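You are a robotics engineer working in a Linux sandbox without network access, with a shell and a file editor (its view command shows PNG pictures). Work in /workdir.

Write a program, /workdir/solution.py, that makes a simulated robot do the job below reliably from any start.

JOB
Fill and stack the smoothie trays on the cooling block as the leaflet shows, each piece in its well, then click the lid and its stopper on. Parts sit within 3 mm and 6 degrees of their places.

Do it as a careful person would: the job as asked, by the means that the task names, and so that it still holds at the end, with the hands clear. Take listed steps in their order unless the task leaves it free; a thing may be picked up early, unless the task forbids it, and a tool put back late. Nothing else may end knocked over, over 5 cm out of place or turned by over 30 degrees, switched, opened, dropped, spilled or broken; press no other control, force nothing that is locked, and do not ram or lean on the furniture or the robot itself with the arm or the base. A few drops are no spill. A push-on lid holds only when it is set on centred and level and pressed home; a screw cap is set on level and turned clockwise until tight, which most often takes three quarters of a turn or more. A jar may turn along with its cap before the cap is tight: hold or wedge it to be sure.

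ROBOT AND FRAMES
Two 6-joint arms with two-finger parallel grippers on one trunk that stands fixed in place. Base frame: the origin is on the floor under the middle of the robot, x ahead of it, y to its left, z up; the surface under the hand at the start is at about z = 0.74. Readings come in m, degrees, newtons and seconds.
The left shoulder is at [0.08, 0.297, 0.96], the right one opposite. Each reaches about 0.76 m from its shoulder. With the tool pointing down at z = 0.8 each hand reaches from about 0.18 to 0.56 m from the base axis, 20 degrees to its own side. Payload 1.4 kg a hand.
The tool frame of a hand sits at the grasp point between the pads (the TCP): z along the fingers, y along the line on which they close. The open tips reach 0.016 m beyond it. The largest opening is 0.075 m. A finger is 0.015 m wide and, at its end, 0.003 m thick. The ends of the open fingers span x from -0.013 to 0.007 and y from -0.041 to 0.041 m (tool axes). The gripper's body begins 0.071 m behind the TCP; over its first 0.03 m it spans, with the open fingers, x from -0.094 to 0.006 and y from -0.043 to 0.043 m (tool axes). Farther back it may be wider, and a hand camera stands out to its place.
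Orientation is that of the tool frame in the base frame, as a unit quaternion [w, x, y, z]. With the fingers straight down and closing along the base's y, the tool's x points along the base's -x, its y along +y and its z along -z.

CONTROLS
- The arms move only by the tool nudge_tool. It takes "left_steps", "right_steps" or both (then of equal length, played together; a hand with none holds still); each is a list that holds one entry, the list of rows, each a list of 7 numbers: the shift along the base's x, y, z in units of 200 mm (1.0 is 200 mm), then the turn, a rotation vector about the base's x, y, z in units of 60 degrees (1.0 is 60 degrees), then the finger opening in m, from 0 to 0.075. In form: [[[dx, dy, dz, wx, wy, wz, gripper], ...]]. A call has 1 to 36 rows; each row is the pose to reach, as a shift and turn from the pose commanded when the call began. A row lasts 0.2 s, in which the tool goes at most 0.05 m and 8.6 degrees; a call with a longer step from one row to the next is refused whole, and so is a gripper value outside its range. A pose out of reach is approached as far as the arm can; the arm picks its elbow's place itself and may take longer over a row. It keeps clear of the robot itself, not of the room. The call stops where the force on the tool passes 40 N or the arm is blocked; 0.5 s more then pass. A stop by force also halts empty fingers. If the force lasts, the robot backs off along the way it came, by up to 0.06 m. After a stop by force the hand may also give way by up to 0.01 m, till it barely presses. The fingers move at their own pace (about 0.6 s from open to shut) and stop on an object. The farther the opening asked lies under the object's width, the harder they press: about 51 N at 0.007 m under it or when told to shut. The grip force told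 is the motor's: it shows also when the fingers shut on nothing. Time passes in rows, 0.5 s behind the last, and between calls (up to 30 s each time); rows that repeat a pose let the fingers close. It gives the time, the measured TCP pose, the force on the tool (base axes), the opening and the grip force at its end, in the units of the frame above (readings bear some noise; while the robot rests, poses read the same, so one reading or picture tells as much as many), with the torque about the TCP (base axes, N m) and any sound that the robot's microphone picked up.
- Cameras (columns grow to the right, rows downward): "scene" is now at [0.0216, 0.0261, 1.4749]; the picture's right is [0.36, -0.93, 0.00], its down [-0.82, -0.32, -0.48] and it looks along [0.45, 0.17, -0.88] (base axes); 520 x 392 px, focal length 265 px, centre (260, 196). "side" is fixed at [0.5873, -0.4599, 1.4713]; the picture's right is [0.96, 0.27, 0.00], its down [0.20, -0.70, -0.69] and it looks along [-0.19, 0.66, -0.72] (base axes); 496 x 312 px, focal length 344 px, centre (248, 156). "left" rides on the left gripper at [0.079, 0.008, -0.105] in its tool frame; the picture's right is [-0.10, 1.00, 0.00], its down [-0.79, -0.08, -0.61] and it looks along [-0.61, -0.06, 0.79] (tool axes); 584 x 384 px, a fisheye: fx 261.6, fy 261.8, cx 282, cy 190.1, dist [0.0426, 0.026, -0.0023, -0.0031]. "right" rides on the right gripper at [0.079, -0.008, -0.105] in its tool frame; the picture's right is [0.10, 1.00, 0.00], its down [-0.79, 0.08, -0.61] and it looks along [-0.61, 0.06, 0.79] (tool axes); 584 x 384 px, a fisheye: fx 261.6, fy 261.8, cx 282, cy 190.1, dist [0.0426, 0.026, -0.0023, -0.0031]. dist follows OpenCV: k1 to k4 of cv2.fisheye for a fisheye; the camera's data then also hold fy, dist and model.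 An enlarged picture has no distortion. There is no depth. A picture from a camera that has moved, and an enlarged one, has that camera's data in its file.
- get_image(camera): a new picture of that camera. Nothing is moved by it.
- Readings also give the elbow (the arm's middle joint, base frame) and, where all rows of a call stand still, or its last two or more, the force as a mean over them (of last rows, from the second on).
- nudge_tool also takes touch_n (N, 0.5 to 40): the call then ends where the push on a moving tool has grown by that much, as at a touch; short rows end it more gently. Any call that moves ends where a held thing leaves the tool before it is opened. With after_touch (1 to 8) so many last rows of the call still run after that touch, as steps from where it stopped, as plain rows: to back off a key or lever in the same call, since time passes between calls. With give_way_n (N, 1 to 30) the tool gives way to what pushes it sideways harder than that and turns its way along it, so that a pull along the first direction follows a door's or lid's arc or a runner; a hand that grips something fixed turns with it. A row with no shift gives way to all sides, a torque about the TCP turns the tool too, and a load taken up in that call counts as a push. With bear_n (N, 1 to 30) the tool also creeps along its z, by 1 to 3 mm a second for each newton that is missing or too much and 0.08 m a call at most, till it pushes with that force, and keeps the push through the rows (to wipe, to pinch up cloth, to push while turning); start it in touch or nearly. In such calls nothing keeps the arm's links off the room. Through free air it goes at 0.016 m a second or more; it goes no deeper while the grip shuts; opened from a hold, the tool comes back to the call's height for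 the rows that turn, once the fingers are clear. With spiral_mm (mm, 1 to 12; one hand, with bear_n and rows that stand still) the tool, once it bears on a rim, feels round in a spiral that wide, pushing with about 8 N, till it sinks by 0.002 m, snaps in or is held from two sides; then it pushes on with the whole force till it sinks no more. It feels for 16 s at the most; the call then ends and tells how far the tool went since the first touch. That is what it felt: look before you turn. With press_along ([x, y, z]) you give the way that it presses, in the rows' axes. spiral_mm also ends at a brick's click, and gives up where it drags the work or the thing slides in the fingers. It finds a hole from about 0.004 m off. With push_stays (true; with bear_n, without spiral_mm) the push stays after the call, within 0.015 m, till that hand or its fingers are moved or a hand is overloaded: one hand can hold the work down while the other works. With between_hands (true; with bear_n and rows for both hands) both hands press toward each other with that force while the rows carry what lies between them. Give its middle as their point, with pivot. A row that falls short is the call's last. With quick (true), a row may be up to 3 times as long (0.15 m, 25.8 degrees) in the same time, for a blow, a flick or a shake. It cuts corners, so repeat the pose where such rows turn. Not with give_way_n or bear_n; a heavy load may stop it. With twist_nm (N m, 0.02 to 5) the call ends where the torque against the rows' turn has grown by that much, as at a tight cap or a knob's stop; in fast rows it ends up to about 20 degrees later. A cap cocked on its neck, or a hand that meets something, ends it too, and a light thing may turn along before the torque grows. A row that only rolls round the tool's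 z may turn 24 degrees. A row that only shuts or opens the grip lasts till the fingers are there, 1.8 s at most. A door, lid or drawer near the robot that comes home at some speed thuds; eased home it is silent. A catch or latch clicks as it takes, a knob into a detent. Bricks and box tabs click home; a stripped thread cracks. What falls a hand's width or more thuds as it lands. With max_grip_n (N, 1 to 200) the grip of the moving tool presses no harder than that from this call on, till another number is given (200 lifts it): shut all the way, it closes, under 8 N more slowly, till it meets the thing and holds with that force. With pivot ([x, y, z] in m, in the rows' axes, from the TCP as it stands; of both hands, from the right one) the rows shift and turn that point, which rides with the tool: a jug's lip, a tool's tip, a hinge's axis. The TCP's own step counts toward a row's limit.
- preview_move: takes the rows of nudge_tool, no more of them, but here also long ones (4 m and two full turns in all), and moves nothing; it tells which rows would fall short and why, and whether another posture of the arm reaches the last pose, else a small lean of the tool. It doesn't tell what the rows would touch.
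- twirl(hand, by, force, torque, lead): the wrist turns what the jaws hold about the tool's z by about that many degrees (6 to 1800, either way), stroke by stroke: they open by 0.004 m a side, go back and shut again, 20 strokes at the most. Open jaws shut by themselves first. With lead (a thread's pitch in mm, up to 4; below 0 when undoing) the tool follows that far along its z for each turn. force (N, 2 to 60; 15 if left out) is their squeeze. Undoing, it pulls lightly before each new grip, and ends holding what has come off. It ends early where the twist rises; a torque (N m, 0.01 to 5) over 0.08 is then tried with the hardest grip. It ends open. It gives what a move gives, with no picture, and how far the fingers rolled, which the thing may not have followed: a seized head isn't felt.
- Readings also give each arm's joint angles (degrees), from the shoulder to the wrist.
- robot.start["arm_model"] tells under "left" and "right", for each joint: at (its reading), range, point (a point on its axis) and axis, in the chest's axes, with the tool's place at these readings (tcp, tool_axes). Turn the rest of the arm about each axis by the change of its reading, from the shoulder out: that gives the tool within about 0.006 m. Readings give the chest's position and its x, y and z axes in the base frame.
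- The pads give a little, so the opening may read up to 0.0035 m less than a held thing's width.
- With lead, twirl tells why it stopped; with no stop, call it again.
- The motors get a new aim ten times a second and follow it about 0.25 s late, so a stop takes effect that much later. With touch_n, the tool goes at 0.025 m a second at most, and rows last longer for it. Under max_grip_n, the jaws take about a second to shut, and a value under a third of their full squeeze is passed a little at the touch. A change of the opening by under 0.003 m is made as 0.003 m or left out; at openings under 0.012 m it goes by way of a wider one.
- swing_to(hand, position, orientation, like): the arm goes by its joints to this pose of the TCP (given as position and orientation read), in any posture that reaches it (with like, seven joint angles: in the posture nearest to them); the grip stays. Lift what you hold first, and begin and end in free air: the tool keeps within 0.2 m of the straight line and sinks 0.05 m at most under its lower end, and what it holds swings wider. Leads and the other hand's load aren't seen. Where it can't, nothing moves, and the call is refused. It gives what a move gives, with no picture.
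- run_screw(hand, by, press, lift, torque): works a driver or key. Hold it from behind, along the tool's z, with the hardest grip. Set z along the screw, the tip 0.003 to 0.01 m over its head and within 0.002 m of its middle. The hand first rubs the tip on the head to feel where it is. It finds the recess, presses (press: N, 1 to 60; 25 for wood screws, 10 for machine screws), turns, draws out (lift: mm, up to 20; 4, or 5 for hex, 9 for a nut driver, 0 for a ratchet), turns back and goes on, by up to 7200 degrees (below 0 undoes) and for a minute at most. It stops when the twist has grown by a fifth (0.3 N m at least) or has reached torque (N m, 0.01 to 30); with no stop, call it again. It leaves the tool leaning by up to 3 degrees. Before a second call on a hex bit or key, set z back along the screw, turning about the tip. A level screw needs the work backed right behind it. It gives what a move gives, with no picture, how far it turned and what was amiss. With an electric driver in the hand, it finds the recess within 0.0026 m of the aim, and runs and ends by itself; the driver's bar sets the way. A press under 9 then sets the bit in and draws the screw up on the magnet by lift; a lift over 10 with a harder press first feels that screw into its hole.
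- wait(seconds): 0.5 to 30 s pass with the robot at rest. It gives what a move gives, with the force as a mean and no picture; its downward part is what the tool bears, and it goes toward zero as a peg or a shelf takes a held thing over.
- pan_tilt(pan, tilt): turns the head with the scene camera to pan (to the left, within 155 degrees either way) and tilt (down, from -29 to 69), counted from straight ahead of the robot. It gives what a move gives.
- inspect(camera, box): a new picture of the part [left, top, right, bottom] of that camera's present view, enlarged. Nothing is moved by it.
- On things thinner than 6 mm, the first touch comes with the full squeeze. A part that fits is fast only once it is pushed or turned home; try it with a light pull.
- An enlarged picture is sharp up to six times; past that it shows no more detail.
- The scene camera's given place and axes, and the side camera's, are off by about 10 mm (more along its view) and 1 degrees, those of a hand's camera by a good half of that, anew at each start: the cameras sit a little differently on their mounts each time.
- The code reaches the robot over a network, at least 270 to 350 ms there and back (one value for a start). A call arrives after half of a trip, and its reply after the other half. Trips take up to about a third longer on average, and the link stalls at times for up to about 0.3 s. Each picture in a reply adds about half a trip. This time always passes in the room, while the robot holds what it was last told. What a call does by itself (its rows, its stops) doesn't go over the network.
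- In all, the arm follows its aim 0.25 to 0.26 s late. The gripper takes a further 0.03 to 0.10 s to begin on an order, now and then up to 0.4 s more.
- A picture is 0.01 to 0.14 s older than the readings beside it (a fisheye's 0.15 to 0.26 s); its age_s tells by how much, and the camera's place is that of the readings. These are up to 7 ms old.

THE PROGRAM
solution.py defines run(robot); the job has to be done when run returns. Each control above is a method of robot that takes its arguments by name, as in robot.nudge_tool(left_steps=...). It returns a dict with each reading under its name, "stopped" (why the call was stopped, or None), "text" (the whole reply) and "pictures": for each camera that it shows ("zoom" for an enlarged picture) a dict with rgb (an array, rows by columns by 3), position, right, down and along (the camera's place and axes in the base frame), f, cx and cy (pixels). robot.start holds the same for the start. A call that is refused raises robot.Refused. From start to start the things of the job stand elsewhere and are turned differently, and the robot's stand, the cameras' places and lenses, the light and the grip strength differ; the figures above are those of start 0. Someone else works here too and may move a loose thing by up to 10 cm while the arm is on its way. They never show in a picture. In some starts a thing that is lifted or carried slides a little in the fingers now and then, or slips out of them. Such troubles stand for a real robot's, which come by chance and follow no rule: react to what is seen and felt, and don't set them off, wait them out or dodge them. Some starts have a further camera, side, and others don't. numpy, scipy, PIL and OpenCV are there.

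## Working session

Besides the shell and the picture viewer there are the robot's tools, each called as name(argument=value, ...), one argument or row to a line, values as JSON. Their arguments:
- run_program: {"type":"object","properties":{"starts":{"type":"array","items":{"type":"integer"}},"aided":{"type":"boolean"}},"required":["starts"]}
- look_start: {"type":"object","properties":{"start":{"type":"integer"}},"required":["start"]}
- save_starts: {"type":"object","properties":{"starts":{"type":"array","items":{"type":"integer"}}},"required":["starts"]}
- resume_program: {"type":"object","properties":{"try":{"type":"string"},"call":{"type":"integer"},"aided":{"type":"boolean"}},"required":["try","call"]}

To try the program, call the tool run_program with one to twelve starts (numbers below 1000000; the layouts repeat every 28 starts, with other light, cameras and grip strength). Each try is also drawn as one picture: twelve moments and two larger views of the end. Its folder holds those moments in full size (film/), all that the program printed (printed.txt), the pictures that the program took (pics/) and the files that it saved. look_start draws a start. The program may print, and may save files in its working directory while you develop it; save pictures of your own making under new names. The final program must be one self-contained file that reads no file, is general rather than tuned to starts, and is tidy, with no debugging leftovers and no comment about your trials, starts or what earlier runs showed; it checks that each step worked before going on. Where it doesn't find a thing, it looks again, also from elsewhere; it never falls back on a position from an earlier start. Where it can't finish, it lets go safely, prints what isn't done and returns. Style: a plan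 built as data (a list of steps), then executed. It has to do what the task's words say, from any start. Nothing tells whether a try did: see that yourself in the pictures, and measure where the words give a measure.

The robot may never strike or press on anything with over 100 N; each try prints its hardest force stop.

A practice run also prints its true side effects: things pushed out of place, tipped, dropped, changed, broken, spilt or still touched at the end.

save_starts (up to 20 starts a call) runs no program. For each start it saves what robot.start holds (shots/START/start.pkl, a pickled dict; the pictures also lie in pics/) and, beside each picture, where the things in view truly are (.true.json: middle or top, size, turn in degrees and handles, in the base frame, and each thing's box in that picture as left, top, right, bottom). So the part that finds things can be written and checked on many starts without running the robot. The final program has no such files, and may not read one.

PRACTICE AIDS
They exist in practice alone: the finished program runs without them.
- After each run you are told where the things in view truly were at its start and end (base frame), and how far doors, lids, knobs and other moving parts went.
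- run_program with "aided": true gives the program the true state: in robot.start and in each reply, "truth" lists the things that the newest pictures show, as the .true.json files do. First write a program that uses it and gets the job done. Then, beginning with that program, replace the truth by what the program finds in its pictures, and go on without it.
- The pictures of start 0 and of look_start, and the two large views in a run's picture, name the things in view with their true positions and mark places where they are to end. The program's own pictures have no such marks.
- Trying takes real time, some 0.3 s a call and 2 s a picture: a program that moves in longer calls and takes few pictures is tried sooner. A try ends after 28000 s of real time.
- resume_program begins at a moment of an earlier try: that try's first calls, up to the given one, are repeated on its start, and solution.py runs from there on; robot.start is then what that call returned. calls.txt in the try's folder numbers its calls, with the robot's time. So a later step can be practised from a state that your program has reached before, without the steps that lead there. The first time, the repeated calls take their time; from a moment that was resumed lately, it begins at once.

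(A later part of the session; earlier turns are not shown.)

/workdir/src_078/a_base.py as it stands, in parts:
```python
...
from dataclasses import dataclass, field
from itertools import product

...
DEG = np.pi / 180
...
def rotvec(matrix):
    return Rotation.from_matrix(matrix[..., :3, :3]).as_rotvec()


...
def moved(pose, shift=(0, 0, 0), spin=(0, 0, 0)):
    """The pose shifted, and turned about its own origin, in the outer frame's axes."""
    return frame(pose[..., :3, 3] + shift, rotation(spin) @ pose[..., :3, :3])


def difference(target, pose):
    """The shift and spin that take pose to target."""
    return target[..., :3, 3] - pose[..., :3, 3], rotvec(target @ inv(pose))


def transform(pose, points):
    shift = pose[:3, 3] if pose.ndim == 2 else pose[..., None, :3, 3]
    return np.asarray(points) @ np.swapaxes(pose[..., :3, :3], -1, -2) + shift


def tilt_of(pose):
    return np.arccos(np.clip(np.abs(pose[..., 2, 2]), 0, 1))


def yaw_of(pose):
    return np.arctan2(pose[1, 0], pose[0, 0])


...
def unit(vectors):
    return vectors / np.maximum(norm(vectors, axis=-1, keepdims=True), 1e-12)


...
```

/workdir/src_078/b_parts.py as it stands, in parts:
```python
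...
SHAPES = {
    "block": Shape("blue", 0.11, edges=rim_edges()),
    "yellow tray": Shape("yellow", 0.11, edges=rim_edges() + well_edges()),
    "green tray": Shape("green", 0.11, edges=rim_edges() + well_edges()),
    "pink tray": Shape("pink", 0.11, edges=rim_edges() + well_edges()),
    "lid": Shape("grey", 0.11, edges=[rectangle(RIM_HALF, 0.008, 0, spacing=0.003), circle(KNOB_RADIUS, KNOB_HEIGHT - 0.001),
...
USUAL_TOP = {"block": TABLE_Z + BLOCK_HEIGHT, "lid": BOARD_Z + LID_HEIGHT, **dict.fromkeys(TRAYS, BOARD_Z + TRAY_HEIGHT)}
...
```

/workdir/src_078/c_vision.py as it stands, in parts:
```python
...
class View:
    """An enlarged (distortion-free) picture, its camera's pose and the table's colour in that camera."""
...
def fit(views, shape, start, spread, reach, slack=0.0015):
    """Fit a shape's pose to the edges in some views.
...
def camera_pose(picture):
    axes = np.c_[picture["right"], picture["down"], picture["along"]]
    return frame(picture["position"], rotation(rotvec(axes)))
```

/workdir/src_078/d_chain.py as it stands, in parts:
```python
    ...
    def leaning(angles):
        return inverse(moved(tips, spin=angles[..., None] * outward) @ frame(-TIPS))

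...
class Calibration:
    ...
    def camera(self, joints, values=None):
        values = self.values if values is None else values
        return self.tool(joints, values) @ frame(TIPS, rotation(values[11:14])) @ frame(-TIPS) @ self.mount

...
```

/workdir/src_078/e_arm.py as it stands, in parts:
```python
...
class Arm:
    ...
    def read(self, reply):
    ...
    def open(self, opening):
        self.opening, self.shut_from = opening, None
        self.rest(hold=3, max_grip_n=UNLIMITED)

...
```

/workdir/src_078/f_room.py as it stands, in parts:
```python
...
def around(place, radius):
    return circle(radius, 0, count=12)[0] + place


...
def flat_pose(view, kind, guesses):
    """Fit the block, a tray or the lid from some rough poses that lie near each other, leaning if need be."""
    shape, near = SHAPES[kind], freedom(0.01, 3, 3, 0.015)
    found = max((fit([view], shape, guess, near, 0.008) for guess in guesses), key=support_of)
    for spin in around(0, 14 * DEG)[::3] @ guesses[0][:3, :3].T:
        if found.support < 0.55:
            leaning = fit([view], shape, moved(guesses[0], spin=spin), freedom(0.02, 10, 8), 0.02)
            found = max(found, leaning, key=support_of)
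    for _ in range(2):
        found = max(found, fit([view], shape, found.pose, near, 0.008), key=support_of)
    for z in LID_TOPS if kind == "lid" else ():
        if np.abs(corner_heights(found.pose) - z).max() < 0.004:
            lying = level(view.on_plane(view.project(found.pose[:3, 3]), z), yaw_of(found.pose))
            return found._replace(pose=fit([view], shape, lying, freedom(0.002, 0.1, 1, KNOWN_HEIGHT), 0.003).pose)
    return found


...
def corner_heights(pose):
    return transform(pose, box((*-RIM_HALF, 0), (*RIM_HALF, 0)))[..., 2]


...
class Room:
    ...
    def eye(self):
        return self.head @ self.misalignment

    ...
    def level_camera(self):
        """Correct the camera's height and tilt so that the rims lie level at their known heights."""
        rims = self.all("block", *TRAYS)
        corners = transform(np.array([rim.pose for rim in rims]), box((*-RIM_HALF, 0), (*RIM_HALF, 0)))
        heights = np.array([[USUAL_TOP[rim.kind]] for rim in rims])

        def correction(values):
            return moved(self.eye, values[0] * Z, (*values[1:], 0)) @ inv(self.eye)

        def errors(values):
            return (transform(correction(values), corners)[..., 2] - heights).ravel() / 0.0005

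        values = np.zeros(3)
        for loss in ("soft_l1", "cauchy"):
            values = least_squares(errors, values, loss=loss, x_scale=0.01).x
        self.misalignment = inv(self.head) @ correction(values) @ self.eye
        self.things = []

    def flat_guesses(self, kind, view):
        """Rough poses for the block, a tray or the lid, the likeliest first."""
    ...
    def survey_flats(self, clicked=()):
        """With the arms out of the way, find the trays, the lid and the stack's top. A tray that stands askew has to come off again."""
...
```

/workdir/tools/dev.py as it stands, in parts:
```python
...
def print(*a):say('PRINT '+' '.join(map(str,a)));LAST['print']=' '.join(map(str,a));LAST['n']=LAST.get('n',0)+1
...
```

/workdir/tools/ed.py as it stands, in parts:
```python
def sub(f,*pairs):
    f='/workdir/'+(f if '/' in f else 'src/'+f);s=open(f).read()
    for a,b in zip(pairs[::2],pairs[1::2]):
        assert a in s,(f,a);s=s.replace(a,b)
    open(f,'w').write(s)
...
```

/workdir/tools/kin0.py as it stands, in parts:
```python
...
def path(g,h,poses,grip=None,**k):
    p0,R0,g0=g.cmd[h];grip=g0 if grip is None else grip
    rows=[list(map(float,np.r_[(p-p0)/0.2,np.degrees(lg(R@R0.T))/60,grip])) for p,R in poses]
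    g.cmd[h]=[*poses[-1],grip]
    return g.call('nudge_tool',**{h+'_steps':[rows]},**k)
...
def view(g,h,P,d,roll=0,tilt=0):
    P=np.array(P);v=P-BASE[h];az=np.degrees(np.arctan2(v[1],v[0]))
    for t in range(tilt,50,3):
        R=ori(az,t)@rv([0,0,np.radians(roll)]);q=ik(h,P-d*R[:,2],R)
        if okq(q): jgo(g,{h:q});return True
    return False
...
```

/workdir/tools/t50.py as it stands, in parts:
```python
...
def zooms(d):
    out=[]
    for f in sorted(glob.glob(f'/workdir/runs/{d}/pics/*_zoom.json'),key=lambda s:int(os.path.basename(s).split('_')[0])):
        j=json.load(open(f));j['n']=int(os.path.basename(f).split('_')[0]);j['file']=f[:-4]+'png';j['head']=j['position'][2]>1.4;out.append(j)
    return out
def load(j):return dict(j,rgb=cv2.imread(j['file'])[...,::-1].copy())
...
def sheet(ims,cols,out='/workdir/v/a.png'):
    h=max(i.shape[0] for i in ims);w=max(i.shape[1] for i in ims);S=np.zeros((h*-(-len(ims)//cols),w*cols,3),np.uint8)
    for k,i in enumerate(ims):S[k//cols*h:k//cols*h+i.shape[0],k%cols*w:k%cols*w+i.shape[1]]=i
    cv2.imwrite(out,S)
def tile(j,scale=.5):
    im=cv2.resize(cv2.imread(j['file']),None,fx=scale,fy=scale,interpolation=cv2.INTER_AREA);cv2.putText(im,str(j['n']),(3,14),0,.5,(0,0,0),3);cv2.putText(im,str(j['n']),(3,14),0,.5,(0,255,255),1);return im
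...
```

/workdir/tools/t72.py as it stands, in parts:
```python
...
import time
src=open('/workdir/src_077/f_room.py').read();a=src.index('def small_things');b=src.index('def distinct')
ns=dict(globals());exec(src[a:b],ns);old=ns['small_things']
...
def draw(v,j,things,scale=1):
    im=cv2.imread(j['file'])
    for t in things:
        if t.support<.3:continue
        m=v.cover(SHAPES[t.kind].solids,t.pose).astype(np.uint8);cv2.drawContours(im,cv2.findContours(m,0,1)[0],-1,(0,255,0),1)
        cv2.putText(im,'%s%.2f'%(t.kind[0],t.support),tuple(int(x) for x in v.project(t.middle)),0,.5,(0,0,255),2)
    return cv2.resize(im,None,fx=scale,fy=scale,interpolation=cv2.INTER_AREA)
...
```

```bash
cd /workdir; tools/r <<'E'
from t50 import *
Zs=zooms('078_start85460');H=[j for j in Zs if j['head']]
sheet([tile(j,.62) for j in H[:35]],7)
E
grep -n "class Camera" -A45 src/c_vision.py; ls runs/078_start85460/pics | head -30; head -70 runs/078_start85460/calls.txt | tr '\n' ';'
```

```text
000_left.json
000_left.png
000_right.json
000_right.png
000_scene.json
000_scene.png
000_side.json
000_side.png
002_scene.json
002_scene.png
011_zoom.json
011_zoom.png
015_zoom.json
015_zoom.png
016_zoom.json
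016_zoom.png
017_zoom.json
017_zoom.png
018_zoom.json
018_zoom.png
019_zoom.json
019_zoom.png
020_zoom.json
020_zoom.png
021_zoom.json
021_zoom.png
023_zoom.json
023_zoom.png
024_zoom.json
024_zoom.png
1 1.3 s pan_tilt;2 1.5 s get_image;3 3.3 s nudge_tool;4 4.2 s swing_to;5 5.8 s nudge_tool;6 6.8 s swing_to;7 7.8 s swing_to;8 13.6 s nudge_tool;9 13.9 s inspect;10 15.4 s swing_to;11 20.4 s nudge_tool;12 20.7 s inspect;13 21.5 s inspect;14 22.1 s inspect;15 22.8 s inspect;16 23.6 s inspect;17 24.7 s inspect;18 25.4 s inspect;19 26.0 s inspect;20 26.6 s inspect;21 27.3 s inspect;22 28.0 s inspect;23 29.1 s inspect;24 29.8 s inspect;25 30.6 s inspect;26 31.0 s inspect;27 31.4 s inspect;28 31.8 s inspect;29 32.2 s inspect;30 32.7 s inspect;31 33.1 s inspect;32 39.6 s nudge_tool;33 39.9 s inspect;34 44.8 s nudge_tool;35 45.0 s inspect;36 51.7 s nudge_tool;37 52.0 s inspect;38 57.1 s nudge_tool;39 57.3 s inspect;40 63.2 s nudge_tool;41 63.5 s inspect;42 72.1 s nudge_tool;43 73.1 s nudge_tool;44 73.3 s inspect;45 74.0 s inspect;46 74.9 s inspect;47 75.7 s inspect;48 76.2 s inspect;49 76.6 s inspect;50 77.0 s inspect;51 77.5 s inspect;52 77.9 s inspect;53 78.3 s inspect;54 87.8 s nudge_tool;55 89.0 s nudge_tool;56 89.2 s inspect;57 94.4 s nudge_tool;58 94.7 s inspect;59 99.8 s nudge_tool;60 100.1 s inspect;61 107.8 s nudge_tool;62 108.1 s inspect;63 108.8 s inspect;64 109.6 s inspect;65 110.9 s inspect;66 111.7 s inspect;67 112.1 s inspect;68 112.5 s inspect;69 113.0 s inspect;70 113.4 s inspect;
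```

View /workdir/v/a.png

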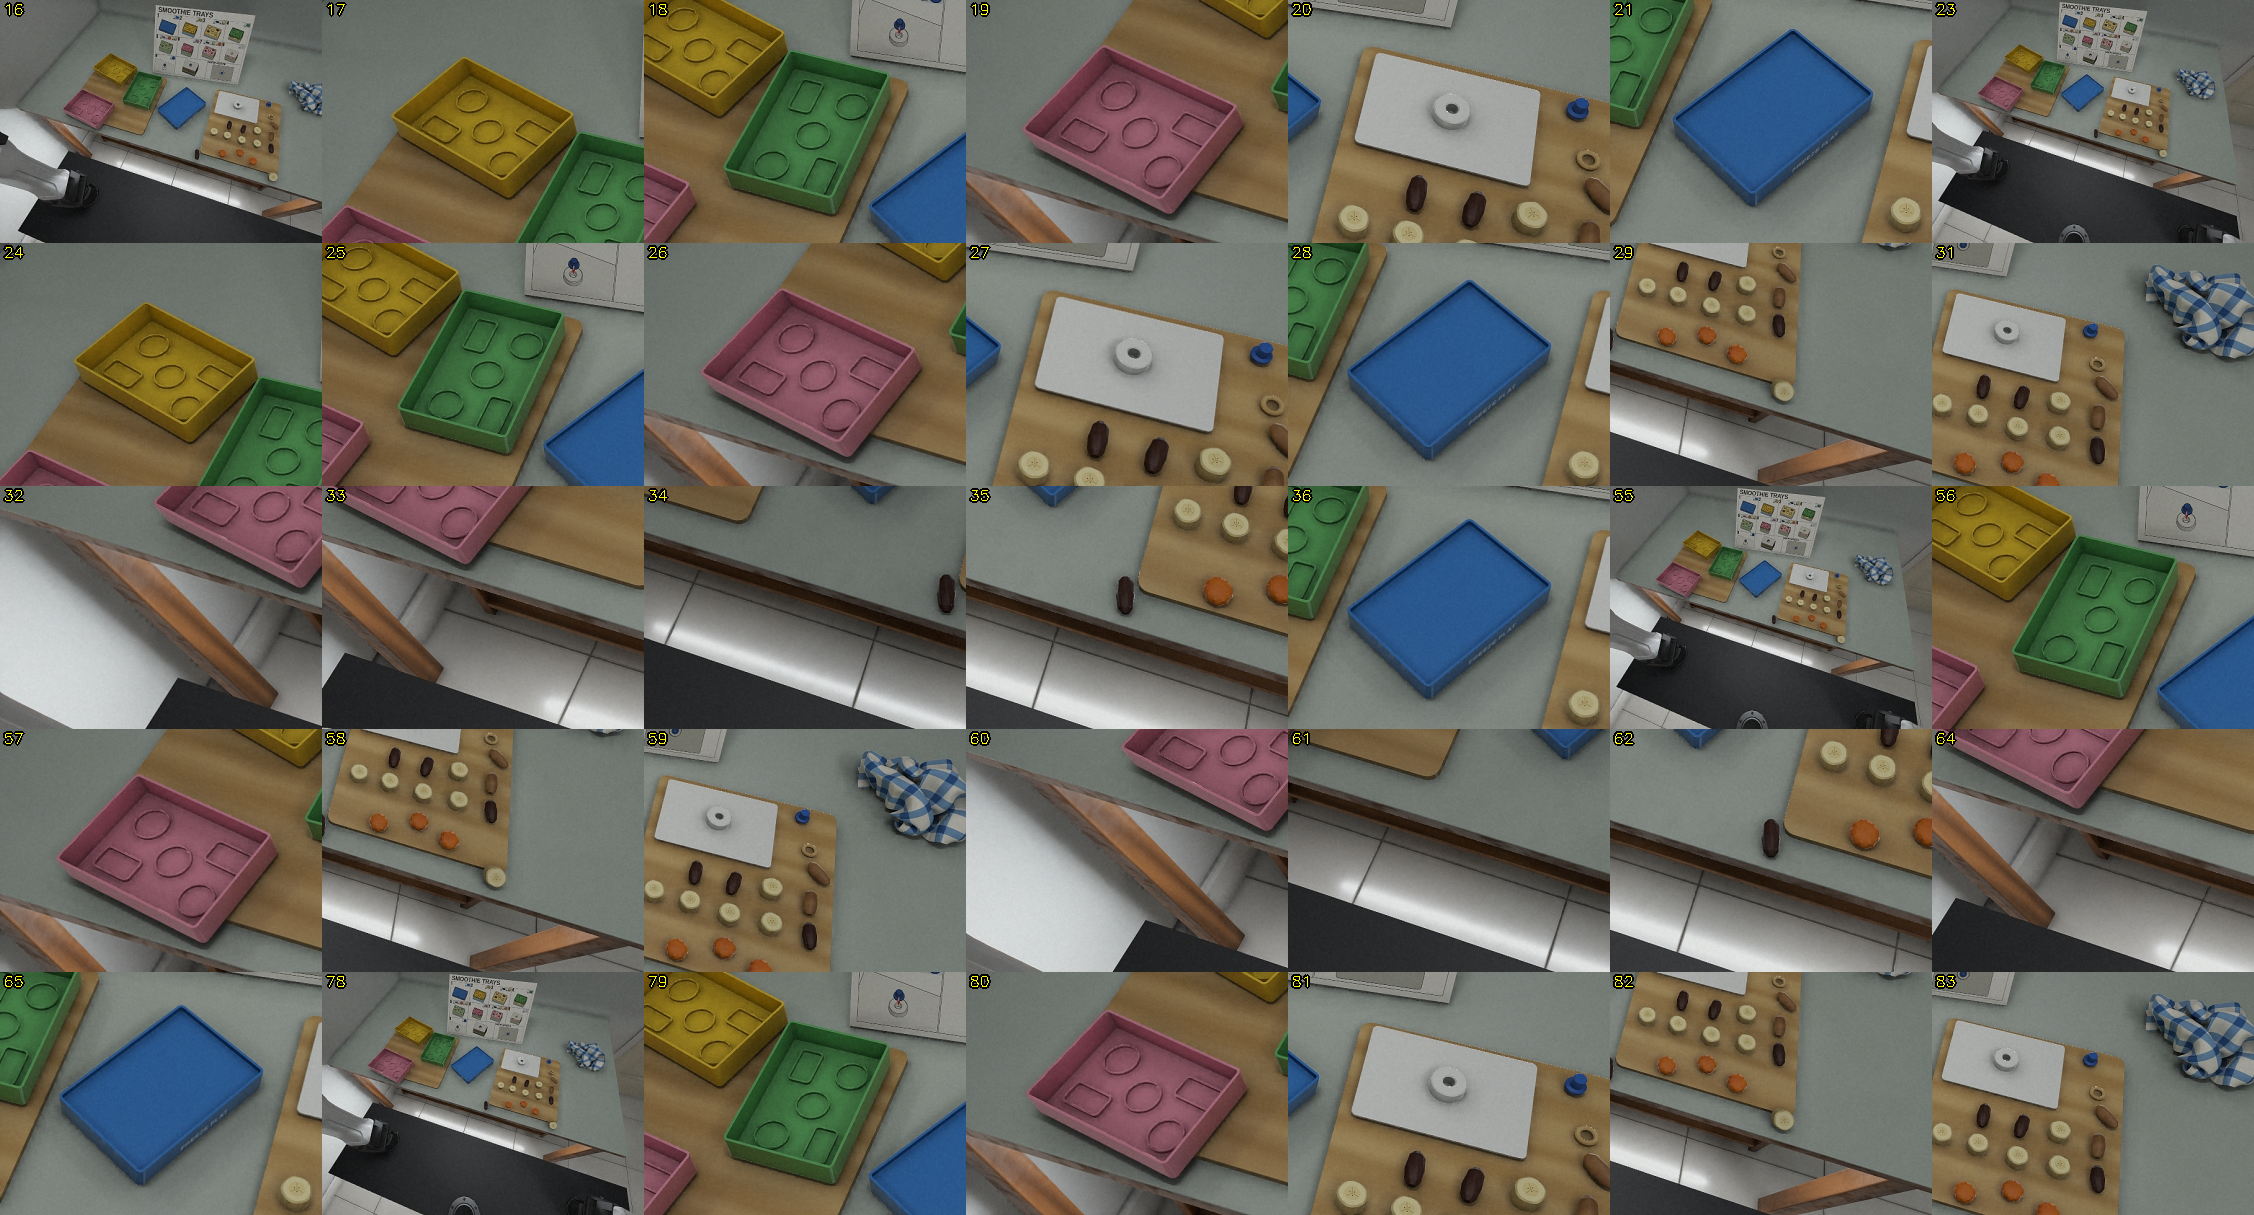

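```bash
cd /workdir; sed -n 25,60p src/h_skills.py; grep -n "class Camera" -A45 src/*.py | cut -d- -f3- ; cat > tools/t76.py <<'E'
from t50 import *
class Replay:
    """stands in for the head camera with the saved zooms of a try"""
    def __init__(s,H):s.H,s.i,s.cast=H,0,CAST
    def look(s,eye,points):
        j=s.H[s.i];s.i+=1;return View(load(j),eye,s.cast)
def first_survey(d):
    H=[j for j in zooms(d) if j['head']];room=object.__new__(Room);room.camera=Replay(H)
    room.things,room.stacked,room.block_top=[],['block'],USUAL_TOP['block'];room.board=room.block_place=room.overview=room.stack_view=None
    room.misalignment,room.relays,room.phantoms=np.eye(4),[],[]
    room.head=camera_pose(json.load(open(f'/workdir/runs/{d}/pics/002_scene.json')));room.survey_flats();return room
if __name__=='__main__':
    room=first_survey('078_start85460');ims=[]
    for k,t in enumerate(room.things):
        print(t.kind,np.round(t.place,4),round(yaw_of(t.pose)/DEG),'tilt',round(tilt_of(t.pose)/DEG,2),'sup',round(t.support,2),(corner_heights(t.pose)-USUAL_TOP[t.kind])*1e3)
        ims.append(draw(View(load(room.camera.H[k+1]),room.eye,CAST),SHAPES[t.kind],t.pose,col=(0,0,255)))
    sheet(ims,3);room.level_camera();print(room.misalignment[:3,3]*1e3,rotvec(room.misalignment[:3,:3])/DEG)
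E
tools/r tools/t76.py
```

```text
    def start_afresh(self):
        """Forget what was learnt from the tries at the last step."""
        self.tried, self.felt_thin, self.misses, self.correction = [], [], 0, np.zeros(3)

    def get_ready(self):
        """Calibrate the cameras and the arms; an arm once more if a part that it went by was moved meanwhile."""
        for arm in self.arms:
            arm.anchor()
            arm.glide(np.linspace(arm.motors, arm.PARKED[arm.side], 20), 0.042)
            arm.find_mount()
        self.room.survey_flats()
        self.room.level_camera()
        self.survey()
        for arm in self.arms:
            for _ in range(3):
                marks = self.room.all(*dict(TOURS[arm.side]))
                self.calibrate(arm)
                self.survey()
                if all(any(apart(mark.kind, mark.pose, now.pose) < 0.003 for now in self.room.all(mark.kind)) for mark in marks):
                    break
        self.ready = True

    def survey(self):
        """Clear the head's view and look over the table, or with a full hand only at the stack."""
        if self.held:
            self.stand_by()
            self.room.follow_stack()
        else:
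            for arm in self.arms:
                self.park(arm)
            self.room.survey_flats(self.clicked)
            self.room.survey_small()

    def travel(self, arm, goal, terrain, load=(), **options):
        """Go to some joint angles: straight up, well over all that is in the way (a moving arm sags), and straight down."""
src/e_arm.py:8:class Camera:
    """Takes enlarged pictures of given places."""

    def __init__(self, robot, name):
        self.robot, self.name, self.lens = robot, name, robot.start["pictures"][name]
        self.fisheye, self.cast = self.lens.get("model") == "fisheye", np.array([-0.055, 0.04])

    def pixels(self, local):
        lens, off_axis = self.lens, norm(local[:, :2], axis=1, keepdims=True) + 1e-9
        angle = np.arctan2(off_axis, local[:, 2:]).clip(0, 1.4)
        if self.fisheye:
            radius = angle * (1 + sum(k * angle ** (2 * n + 2) for n, k in enumerate(lens["dist"])))
        else:
            radius = np.tan(angle)
        return local[:, :2] / off_axis * radius * lens["f"] + [lens["cx"], lens["cy"]]

    def enlarge(self, pose, window):
        return View(self.robot.inspect(camera=self.name, box=[int(v) for v in window])["pictures"]["zoom"], pose, self.cast)

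    def look(self, pose, points):
        """A picture that shows some points; of a fisheye's field only the middle enlarges well."""
        size = np.array(self.lens["rgb"].shape[1::-1])
        span = np.minimum(size, size.min() - 8) if self.fisheye else size
        low, high = (size - span) / 2, (size + span) / 2
        pixels = self.pixels(transform(inv(pose), points)).clip(low, high)
        half = np.clip((np.ptp(pixels, axis=0) / span).max(), size[0] / span[0] / 6, 1) * span / 2
        middle = np.clip((pixels.min(0) + pixels.max(0)) / 2, low + half, high - half)
        return self.enlarge(pose, [*(middle - half), *(middle + half)])


class Arm:
    """One arm: moves in joint space against the joints' friction, and knows where its hand and camera are."""

    DROOP = np.array([0, -0.18, -0.12, 0, 0, 0]) * DEG
    BACKLASH = np.array([0.18, 0.09, 0, 0, 0.08, 0.05]) * DEG
    STIFFNESS = np.array([80, 80, 80, 10, 10, 10])
    PARKED = {"left": np.array([110, 5, 100, 75, 0, 0]) * DEG, "right": np.array([-100, 5, 100, 75, 0, 0]) * DEG}

    def __init__(self, robot, side):
        self.robot, self.side, self.camera = robot, side, Camera(robot, side)
        self.links, self.clicked = np.zeros(6), False
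        self.read(robot.start)
        self.aim, self.anchored, self.opening, self.shut_from = self.motors, False, WIDEST, None
        self.calibration = Calibration(ARM_BASES[side], inv(self.reading) @ camera_pose(self.camera.lens))

    def read(self, reply):
yellow tray [0.61 0.51 0.77] 73 tilt 0.89 sup 0.87 [-19.47 -19.47 -19.15 -19.15 -22.24 -22.24 -21.92 -21.92]
green tray [0.53 0.33 0.77] 0 tilt 0.82 sup 0.87 [-16.95 -16.95 -18.61 -18.61 -17.87 -17.87 -19.53 -19.53]
pink tray [0.37 0.51 0.77] 81 tilt 0.91 sup 0.82 [-18.29 -18.29 -17.54 -17.54 -20.96 -20.96 -20.2  -20.2 ]
lid [ 0.58 -0.1   0.74] 90 tilt 0.86 sup 0.94 [-11.84 -11.84 -11.32 -11.32 -14.44 -14.44 -13.92 -13.92]
block [0.46 0.13 0.8 ] 151 tilt 1.69 sup 0.6 [30.67 30.67 29.18 29.18 35.54 35.54 34.05 34.05]
[-0.   35.25 56.58] [ 5.46 -3.94  2.45]
```

View /workdir/v/a.png

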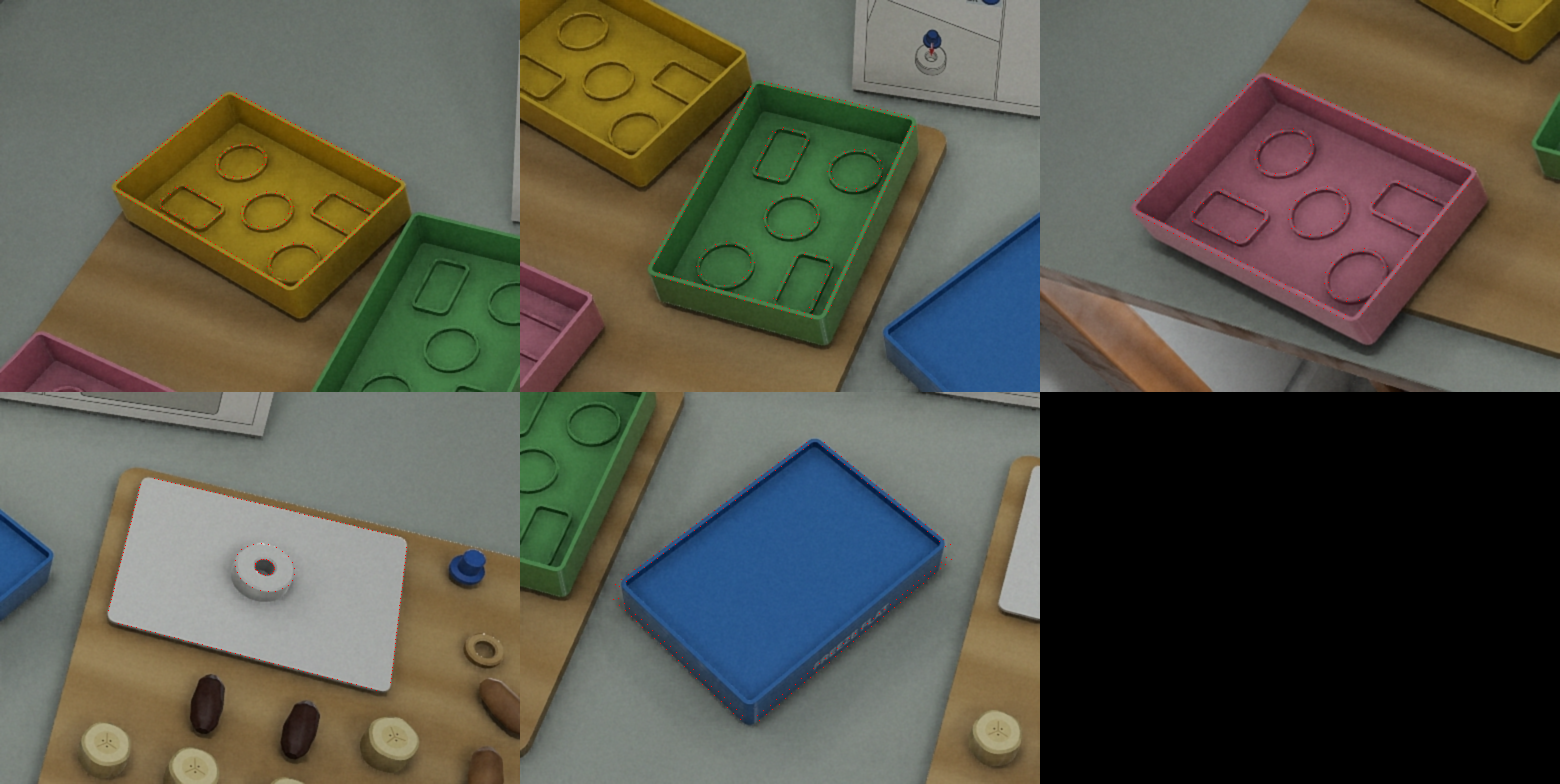

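```bash
cd /workdir; tools/r <<'E'
from ed import *
sub('f_room.py','''        """Correct the camera's height and tilt so that the rims lie level at their known heights."""
''','''        """Correct the camera's height and tilt so that the rims, or all but one, lie level at their known heights. True if all do."""
''','''        def errors(values):
            return (transform(correction(values), corners)[..., 2] - heights).ravel() / 0.0005

        values = np.zeros(3)
        for loss in ("soft_l1", "cauchy"):
            values = least_squares(errors, values, loss=loss, x_scale=0.01).x
        self.misalignment = inv(self.head) @ correction(values) @ self.eye
        self.things = []
''','''        def errors(values, used=slice(None)):
            return (transform(correction(values), corners)[..., 2] - heights)[used].ravel() / 0.0005

        choices = [used for count in (len(rims), len(rims) - 1) for used in combinations(range(len(rims)), count) if used]
        starts = [least_squares(errors, np.zeros(3), loss="soft_l1", x_scale=0.01, args=(list(used),)).x for used in choices]
        best = min((least_squares(errors, start, loss="cauchy", x_scale=0.01) for start in starts), key=lambda found: found.cost)
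        self.misalignment = inv(self.head) @ correction(best.x) @ self.eye
        self.things = []
        return np.abs(best.fun).max() < 5
''')
sub('h_skills.py','''        self.room.survey_flats()
        self.room.level_camera()
''','''        for _ in range(3):
            self.room.survey_flats()
            if self.room.level_camera():
                break
''')
sub('a_base.py','import product','import combinations, product')
E
grep -n "itertools" src/a_base.py; cat > tools/t77.py <<'E'
from t76 import *
import copy
ns=dict(globals());src=open('/workdir/src_078/f_room.py').read();exec(src,ns);oldlevel=ns['Room'].level_camera
for d in sorted(glob.glob('/workdir/runs/07[5-8]_*'))[int(sys.argv[1])::2]:
    d=os.path.basename(d)
    try:room=first_survey(d)
    except Exception as e:print(d,repr(e));continue
    things=list(room.things);r2=copy.copy(room);oldlevel(r2);ok=room.level_camera();C=room.eye@inv(room.head)
    dz=lambda t:(corner_heights(C@t.pose)-USUAL_TOP[t.kind])*1e3
    print(d[:3],d[9:],ok,'diff %.2fmm %.2fdeg'%(norm((room.eye-r2.eye)[:3,3])*1e3,norm(difference(room.eye,r2.eye)[1])/DEG),'corr %.0f %.1f'%((room.eye-room.head)[2,3]*1e3,norm(rotvec(room.misalignment[:3,:3]))/DEG),' '.join('%s %.2f %.1f'%(t.kind[0],t.support,max(dz(t),key=abs)) for t in things),flush=True)
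E
(timeout 280 tools/r tools/t77.py 0 > /tmp/o0 2>&1 & timeout 280 tools/r tools/t77.py 1 > /tmp/o1 2>&1; wait); cat /tmp/o0 /tmp/o1; grep -n "^def fit" -A62 src/c_vision.py; sed -n 40,64p src/b_parts.py; grep -n '"block"' src/b_parts.py
```

```text
10:from itertools import combinations, product
075 35024 True diff 0.00mm 0.00deg corr -2 0.7 y 0.86 0.9 g 0.83 -0.3 p 0.80 -0.5 l 0.94 4.1 b 0.87 -0.5
075 37826 True diff 0.00mm 0.00deg corr 5 0.1 y 0.84 0.3 g 0.84 0.2 p 0.83 -0.2 l 0.95 0.6 b 0.86 -0.5
075 40628 True diff 0.00mm 0.00deg corr -1 1.2 y 0.87 0.1 g 0.86 -0.0 p 0.84 -0.1 l 0.93 0.6 b 0.89 0.3
075 43430 True diff 0.00mm 0.00deg corr 3 0.5 y 0.87 0.5 g 0.82 -0.5 p 0.88 -0.4 l 0.95 -1.8 b 0.94 -0.3
075 46232 True diff 0.00mm 0.00deg corr 6 0.1 y 0.83 0.4 g 0.86 0.5 p 0.85 -0.4 l 0.95 0.9 b 0.92 -0.5
075 49034 True diff 0.00mm 0.00deg corr -7 0.8 y 0.87 0.3 g 0.84 -0.2 p 0.84 -0.3 l 0.94 -1.6 b 0.85 0.6
076 51836 True diff 0.00mm 0.00deg corr 16 0.6 y 0.84 -0.4 g 0.87 -0.6 p 0.86 0.6 l 0.94 -2.2 b 0.91 0.4
076 54638 True diff 0.00mm 0.00deg corr 16 0.2 y 0.84 0.3 g 0.83 0.2 p 0.83 -0.5 l 0.94 -0.8 b 0.90 -0.4
076 57440 True diff 0.00mm 0.00deg corr -4 1.2 y 0.85 -0.4 g 0.84 0.3 p 0.85 0.3 l 0.93 0.9 b 0.84 -0.1
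076 60242 True diff 0.00mm 0.00deg corr -1 0.8 y 0.86 0.3 g 0.87 0.2 p 0.85 -0.2 l 0.95 -0.6 b 0.92 -0.2
076 63044 True diff 0.00mm 0.00deg corr 6 0.5 y 0.84 -0.2 g 0.82 0.3 p 0.81 -0.2 l 0.94 -1.9 b 0.78 -0.3
076 65846 False diff 0.00mm 0.00deg corr 25 0.5 y 0.84 -10.0 g 0.87 -0.7 p 0.86 -0.3 l 0.94 -1.8 b 0.89 0.3
077 68648 False diff 0.00mm 0.00deg corr -3 1.1 y 0.85 -10.8 g 0.83 0.5 p 0.83 -0.3 l 0.94 -1.2 b 0.88 -0.6
077 71450 True diff 0.00mm 0.00deg corr 4 0.7 y 0.86 0.6 g 0.86 -1.6 p 0.87 -0.5 l 0.95 -2.9 b 0.85 1.0
077 74252 True diff 0.00mm 0.00deg corr 11 1.1 y 0.87 0.3 g 0.85 -0.5 p 0.83 -0.3 l 0.94 -1.3 b 0.86 0.6
077 77054 True diff 0.00mm 0.00deg corr 18 1.1 y 0.87 0.6 g 0.84 -0.2 p 0.84 -0.3 l 0.93 0.3 b 0.83 -0.5
077 79856 True diff 0.00mm 0.00deg corr 17 0.9 y 0.85 0.7 g 0.85 -0.4 p 0.85 -0.3 l 0.92 -0.4 b 0.90 0.5
077 82658 True diff 0.00mm 0.00deg corr -25 0.3 y 0.84 0.4 g 0.80 -0.5 p 0.85 -0.2 l 0.94 -0.4 b 0.92 0.2
078 78455 False diff 0.00mm 0.00deg corr -4 0.5 y 0.88 -11.1 g 0.87 -0.6 p 0.84 0.2 l 0.93 -2.8 b 0.94 0.3
078 86861 True diff 0.00mm 0.00deg corr -7 1.2 y 0.84 0.1 g 0.86 -0.9 p 0.85 0.2 l 0.95 0.3 b 0.90 0.3
078 89663 True diff 0.00mm 0.00deg corr 3 1.1 y 0.85 -0.7 g 0.86 -0.3 p 0.84 0.4 l 0.95 1.8 b 0.92 0.2
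078 92465 True diff 0.00mm 0.00deg corr 5 0.4 y 0.83 0.2 g 0.84 -0.2 p 0.85 0.1 l 0.94 -1.7 b 0.92 0.1
078 95267 True diff 0.00mm 0.00deg corr 2 0.9 y 0.88 -0.2 g 0.86 -0.1 p 0.85 0.2 l 0.93 -2.5 b 0.85 0.6
078 98069 True diff 0.00mm 0.00deg corr -2 0.7 y 0.86 -0.2 g 0.85 0.4 p 0.85 0.2 l 0.91 0.9 b 0.86 -0.3
075 36425 True diff 0.00mm 0.00deg corr -2 0.3 y 0.85 -0.1 g 0.83 0.2 p 0.84 -0.1 l 0.94 -0.8 b 0.88 -0.3
075 39227 False diff 0.00mm 0.00deg corr 14 1.0 y 0.73 -10.0 g 0.85 -1.8 p 0.85 0.7 l 0.93 -2.9 b 0.92 0.6
075 42029 True diff 0.00mm 0.00deg corr -6 0.7 y 0.86 -0.5 g 0.85 0.3 p 0.86 -0.2 l 0.95 -1.1 b 0.87 0.4
075 44831 True diff 0.00mm 0.00deg corr 16 0.8 y 0.86 -0.7 g 0.85 0.3 p 0.81 0.2 l 0.94 -0.6 b 0.90 -0.2
075 47633 True diff 0.00mm 0.00deg corr -23 1.5 y 0.78 -0.6 g 0.85 -0.7 p 0.83 0.9 l 0.94 2.3 b 0.88 0.2
075 50435 True diff 0.00mm 0.00deg corr 5 0.6 y 0.81 -0.2 g 0.87 -0.1 p 0.86 0.0 l 0.94 1.2 b 0.87 0.2
076 53237 True diff 0.00mm 0.00deg corr -19 0.6 y 0.87 -0.2 g 0.87 -0.2 p 0.84 0.2 l 0.96 1.0 b 0.87 0.2
076 56039 True diff 0.00mm 0.00deg corr -3 1.0 y 0.86 0.1 g 0.85 0.2 p 0.84 -0.1 l 0.95 -4.3 b 0.92 -0.1
076 58841 True diff 0.00mm 0.00deg corr 8 0.7 y 0.87 0.2 g 0.85 0.3 p 0.86 -0.2 l 0.93 -1.4 b 0.86 -0.6
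076 61643 True diff 0.00mm 0.00deg corr 18 0.7 y 0.87 0.3 g 0.86 -1.0 p 0.84 0.2 l 0.95 -2.1 b 0.94 0.5
076 64445 True diff 0.00mm 0.00deg corr 8 0.5 y 0.84 -0.2 g 0.79 0.9 p 0.83 -0.4 l 0.92 -1.8 b 0.90 -0.4
076 67247 True diff 0.00mm 0.00deg corr -3 0.3 y 0.87 -0.5 g 0.82 0.4 p 0.83 0.5 l 0.93 1.0 b 0.85 -0.2
077 70049 True diff 0.00mm 0.00deg corr 0 0.6 y 0.84 0.5 g 0.83 -0.4 p 0.83 -0.1 l 0.96 -3.7 b 0.82 0.7
077 72851 True diff 0.00mm 0.00deg corr 17 0.2 y 0.89 0.3 g 0.87 -1.0 p 0.84 -0.2 l 0.93 -1.0 b 0.88 0.7
077 75653 True diff 0.00mm 0.00deg corr 8 0.7 y 0.86 0.4 g 0.85 -0.6 p 0.84 0.3 l 0.94 -1.0 b 0.94 0.3
077 78455 False diff 0.00mm 0.00deg corr -4 0.5 y 0.87 -11.2 g 0.84 -0.4 p 0.84 0.2 l 0.94 -2.8 b 0.94 0.3
077 81257 True diff 0.00mm 0.00deg corr 19 0.5 y 0.84 -0.1 g 0.87 -0.2 p 0.86 -0.1 l 0.95 -0.7 b 0.88 0.4
077 84059 True diff 0.00mm 0.00deg corr 9 0.7 y 0.84 0.3 g 0.86 -0.6 p 0.81 0.1 l 0.94 -2.4 b 0.88 0.4
078 85460 False diff 77.66mm 6.36deg corr 11 0.8 y 0.87 0.3 g 0.87 -0.3 p 0.82 0.3 l 0.94 0.6 b 0.60 51.6
078 88262 True diff 0.00mm 0.00deg corr 9 1.6 y 0.87 -0.3 g 0.85 -0.4 p 0.86 -0.3 l 0.93 -4.4 b 0.83 1.5
078 91064 True diff 0.00mm 0.00deg corr 16 0.7 y 0.84 0.4 g 0.84 -0.5 p 0.83 -0.7 l 0.95 1.1 b 0.94 0.3
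078 93866 True diff 0.00mm 0.00deg corr 25 1.0 y 0.87 0.6 g 0.86 0.3 p 0.81 -0.6 l 0.93 -0.6 b 0.89 -0.4
078 96668 True diff 0.00mm 0.00deg corr -4 1.1 y 0.86 0.6 g 0.88 -0.3 p 0.87 -0.4 l 0.95 -0.3 b 0.88 0.5
195:def fit(views, shape, start, spread, reach, slack=0.0015):
196-    """Fit a shape's pose to the edges in some views.
197-
198-    spread: how far the pose may lie from start (three shifts, three spins); reach: how far edges are sought;
199-    slack: how far the views after the first may be displaced. support is the share of edges that were found.
200-    """
201-    pose, count = start, 4 + 2 * len(views)
202-    spread = np.r_[spread, [slack] * (count - 6)]
203-    lever = np.r_[1, 1, 1, [shape.radius] * 3, [1] * (count - 6)]
204-    step, support, system = np.zeros(count), 0.0, None
205-    scatter = np.random.default_rng(0).normal(size=(24, count)) * (np.arange(24) > 0)[:, None]
206-    for reach in [reach * 0.4 ** k for k in range(6) if k < 2 or reach * 0.4 ** k > 0.0007] + [0]:
207-        terms = []
208-        for index, view in enumerate(views):
209-            centre, shift = view.centre, np.zeros((2, count))
210-            if index:
211-                shift[:, 4 + 2 * index:6 + 2 * index] = view.scale(pose[:3, 3]) * np.eye(2)
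212-            view.centre = centre + shift @ step
213-            term = edge_terms(view, shape, pose, reach)
214-            view.centre = centre
215-            if term:
216-                terms.append((np.pad(term[0], ((0, 0), (0, count - 6))) + term[1] @ shift, *term[2:]))
217-        if not terms:
218-            return Fit(pose, 0.0, np.diag(spread[:6] ** 2))
219-        guesses = scatter[:24 if reach > 0.0025 else 1] * np.minimum(spread, 0.4 * reach / lever)
220-        gone = np.r_[np.concatenate(difference(pose, start)), step[6:]]
221-        change, support, system = best_change(terms, spread ** -2, gone, guesses)
222-        pose, step = moved(pose, change[:3], change[3:6]), step + change
223-    return Fit(pose, support, inv(system)[:6, :6])
224-
225-
226-def support_of(found):
227-    return found.support
228-
229-
230-def freedom(shift, tilt, yaw, height=None):
231-    return np.array([shift, shift, shift if height is None else height, tilt * DEG, tilt * DEG, yaw * DEG])
232-
233-
234-def blobs(mask, opening=3):
235-    """The pixels of each patch of a mask, largest first."""
236-    disc = cv2.getStructuringElement(cv2.MORPH_ELLIPSE, (opening, opening))
237-    labels, _ = ndimage.label(cv2.morphologyEx(mask.astype(np.uint8), cv2.MORPH_OPEN, disc))
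238-    found = [np.argwhere(labels[window] == index + 1)[:, ::-1] + [window[1].start, window[0].start]
239-             for index, window in enumerate(ndimage.find_objects(labels))]
240-    return sorted(found, key=len, reverse=True)
241-
242-
243-def match_box(view, pixels, top_z, depth):
244-    """The level pose of a tray-sized box that best covers these pixels, and their overlap."""
245-    patch = np.zeros(view.hidden.shape, bool)
246-    patch[pixels[:, 1], pixels[:, 0]] = True
247-    patch = ndimage.binary_fill_holes(patch)
248-
249-    def overlap(guess):
250-        covered = view.cover([box((*-RIM_HALF, -depth), (*RIM_HALF, 0))], level((*guess[:2], top_z), guess[2]))
251-        return (covered & patch).sum() / (covered | patch).sum()
252-
253-    middle = view.on_plane(pixels.mean(0), top_z - depth / 2)
254-    best = max((np.r_[middle[:2], yaw] for yaw in np.arange(0, 180, 10) * DEG), key=overlap)
255-    for step in (0.008, 0.008, 0.004, 0.004, 0.002, 0.002):
256-        for axis in (X, Y, 10 * Z):
257-            best = max((best, best + step * axis, best - step * axis), key=overlap)

    @property
    def middle(self):
        corners = np.vstack(self.solids)
        return (corners.min(0) + corners.max(0)) / 2


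def inward(edge):
    return edge[0], -edge[1]


def rim_edges():
    return [rectangle(RIM_HALF, 0.008, 0), inward(rectangle(RIM_HALF - WALL, 0.006, 0))]


def well_edges():
    edges = []
    for name, centre in WELLS.items():
        if name.startswith("long"):
            edges += [rectangle((0.0240, 0.0140), 0.006, WELL_RIDGE_Z, centre, 0.007),
                      inward(rectangle((0.0218, 0.0118), 0.004, WELL_RIDGE_Z, centre, 0.007))]
        else:
            edges += [circle(0.0194, WELL_RIDGE_Z, centre, 16), inward(circle(0.0172, WELL_RIDGE_Z, centre, 16))]
    return edges

74:    "block": Shape("blue", 0.11, edges=rim_edges()),
111:    "block": tray_body(BLOCK_HEIGHT, -0.0055),
136:USUAL_TOP = {"block": TABLE_Z + BLOCK_HEIGHT, "lid": BOARD_Z + LID_HEIGHT, **dict.fromkeys(TRAYS, BOARD_Z + TRAY_HEIGHT)}
137:FLOOR_Z = {"block": -0.0055, **dict.fromkeys(TRAYS, WELL_FLOOR_Z), "lid": 0.0}
138:RISE = {"block": 0.0, **dict.fromkeys(TRAYS, TRAY_PITCH), "lid": 0.004}
```

```bash
cd /workdir; tools/r <<'E'
from ed import *
sub('f_room.py','''    for spin in around(0, 14 * DEG)[::3] @ guesses[0][:3, :3].T:
''','''    for shift in np.outer((0.015, -0.015, 0.035, -0.035), unit(guesses[0][:3, 3] - view.pose[:3, 3])):
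        if found.support < 0.72:
            found = max(found, fit([view], shape, moved(guesses[0], shift), near, 0.005), key=support_of)
    for spin in around(0, 14 * DEG)[::3] @ guesses[0][:3, :3].T:
''','''"""Fit the block, a tray or the lid from some rough poses that lie near each other, leaning if need be."""''',
'''"""Fit the block, a tray or the lid from some rough poses that lie near each other; if need be nearer, farther or leaning."""''')
E
cat > tools/t78.py <<'E'
from t76 import *
ns=dict(globals());src=open('/workdir/src_078/f_room.py').read();exec(src,ns);oldpose=ns['flat_pose']
for d in sys.argv[1:]:
    room=first_survey(d);room.level_camera();eye=room.eye;H=room.camera.H;N={j['n']:j for j in H}
    pairs=[(N[16],N[21]),(N[23],N[28]),(N[55],N[65])] if '85460' in d else [(H[0],H[5])]
    for ov,cl in pairs:
        out=['','']
        for dz in (-30,-20,-10,0,10,20,30):
            e=moved(eye,dz*1e-3*Z);v=View(load(ov),e,room.camera.cast);g=room.flat_guesses('block',v);c=View(load(cl),e,room.camera.cast)
            for k,f in enumerate((oldpose,flat_pose)):
                r=f(c,'block',g[:1]);out[k]+=' %5.1f/%.2f'%((r.pose[2,3]-USUAL_TOP['block'])*1e3-dz,r.support)
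        print(d[9:],cl['n'],'old',out[0],'\n         new',out[1],flush=True)
E
(timeout 200 tools/r tools/t78.py 078_start85460 076_start63044 078_start88262 > /tmp/o0 2>&1 & timeout 200 tools/r tools/t78.py 077_start70049 077_start77054 076_start57440 075_start49034 078_start95267 > /tmp/o1 2>&1; wait); cat /tmp/o0 /tmp/o1
```

```text
85460 21 old    0.3/0.92   0.5/0.92   0.4/0.92   0.3/0.92   0.3/0.92   0.3/0.92   0.2/0.92 
         new    0.3/0.92   0.5/0.92   0.4/0.92   0.3/0.92   0.3/0.92   0.3/0.92   0.2/0.92
85460 28 old    1.4/0.93   1.1/0.93   1.2/0.93   1.1/0.93   1.1/0.93   1.1/0.93   1.1/0.93 
         new    1.4/0.93   1.1/0.93   1.2/0.93   1.1/0.93   1.1/0.93   1.1/0.93   1.1/0.93
85460 65 old    1.5/0.93   1.5/0.93   1.3/0.93   1.3/0.93   1.2/0.93   1.0/0.93   1.1/0.93 
         new    1.4/0.93   1.5/0.93   1.3/0.93   1.3/0.93   1.2/0.93   1.0/0.93   1.1/0.93
63044 21 old    0.0/0.78  -0.1/0.78  -0.1/0.78  -0.1/0.78  -0.1/0.78  -0.0/0.78  -0.1/0.78 
         new    0.0/0.78  -0.1/0.78  -0.1/0.78  -0.1/0.78  -0.1/0.78  -0.0/0.78  -0.1/0.78
88262 21 old    0.9/0.83   0.8/0.83   0.8/0.83   0.8/0.83   0.8/0.83   0.8/0.83   0.9/0.83 
         new    0.9/0.83   0.8/0.83   0.8/0.83   0.8/0.83   0.8/0.83   0.8/0.83   0.9/0.83
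70049 21 old    0.4/0.82   0.3/0.82   0.3/0.83   0.3/0.82   0.3/0.82   0.2/0.83   0.2/0.83 
         new    0.4/0.82   0.3/0.82   0.3/0.83   0.3/0.82   0.3/0.82   0.2/0.83   0.2/0.83
77054 21 old   -0.0/0.83  -0.1/0.83  -0.1/0.83  -0.1/0.83  -0.1/0.83  -0.2/0.83  -0.2/0.83 
         new   -0.0/0.83  -0.1/0.83  -0.1/0.83  -0.1/0.83  -0.1/0.83  -0.2/0.83  -0.2/0.83
57440 21 old    0.0/0.84   0.0/0.84   0.1/0.84   0.0/0.84   0.0/0.84   0.0/0.84  -0.2/0.84 
         new    0.0/0.84   0.0/0.84   0.1/0.84   0.0/0.84   0.0/0.84   0.0/0.84  -0.2/0.84
49034 22 old    0.3/0.85   0.4/0.85   0.3/0.85   0.3/0.85   0.3/0.85   0.2/0.85   0.2/0.85 
         new    0.3/0.85   0.4/0.85   0.3/0.85   0.3/0.85   0.3/0.85   0.2/0.85   0.2/0.85
95267 22 old    0.3/0.85   0.1/0.85   0.1/0.85   0.1/0.85   0.1/0.85   0.1/0.85   0.1/0.85 
         new    0.3/0.85   0.1/0.85   0.1/0.85   0.1/0.85   0.1/0.85   0.1/0.85   0.1/0.85
```

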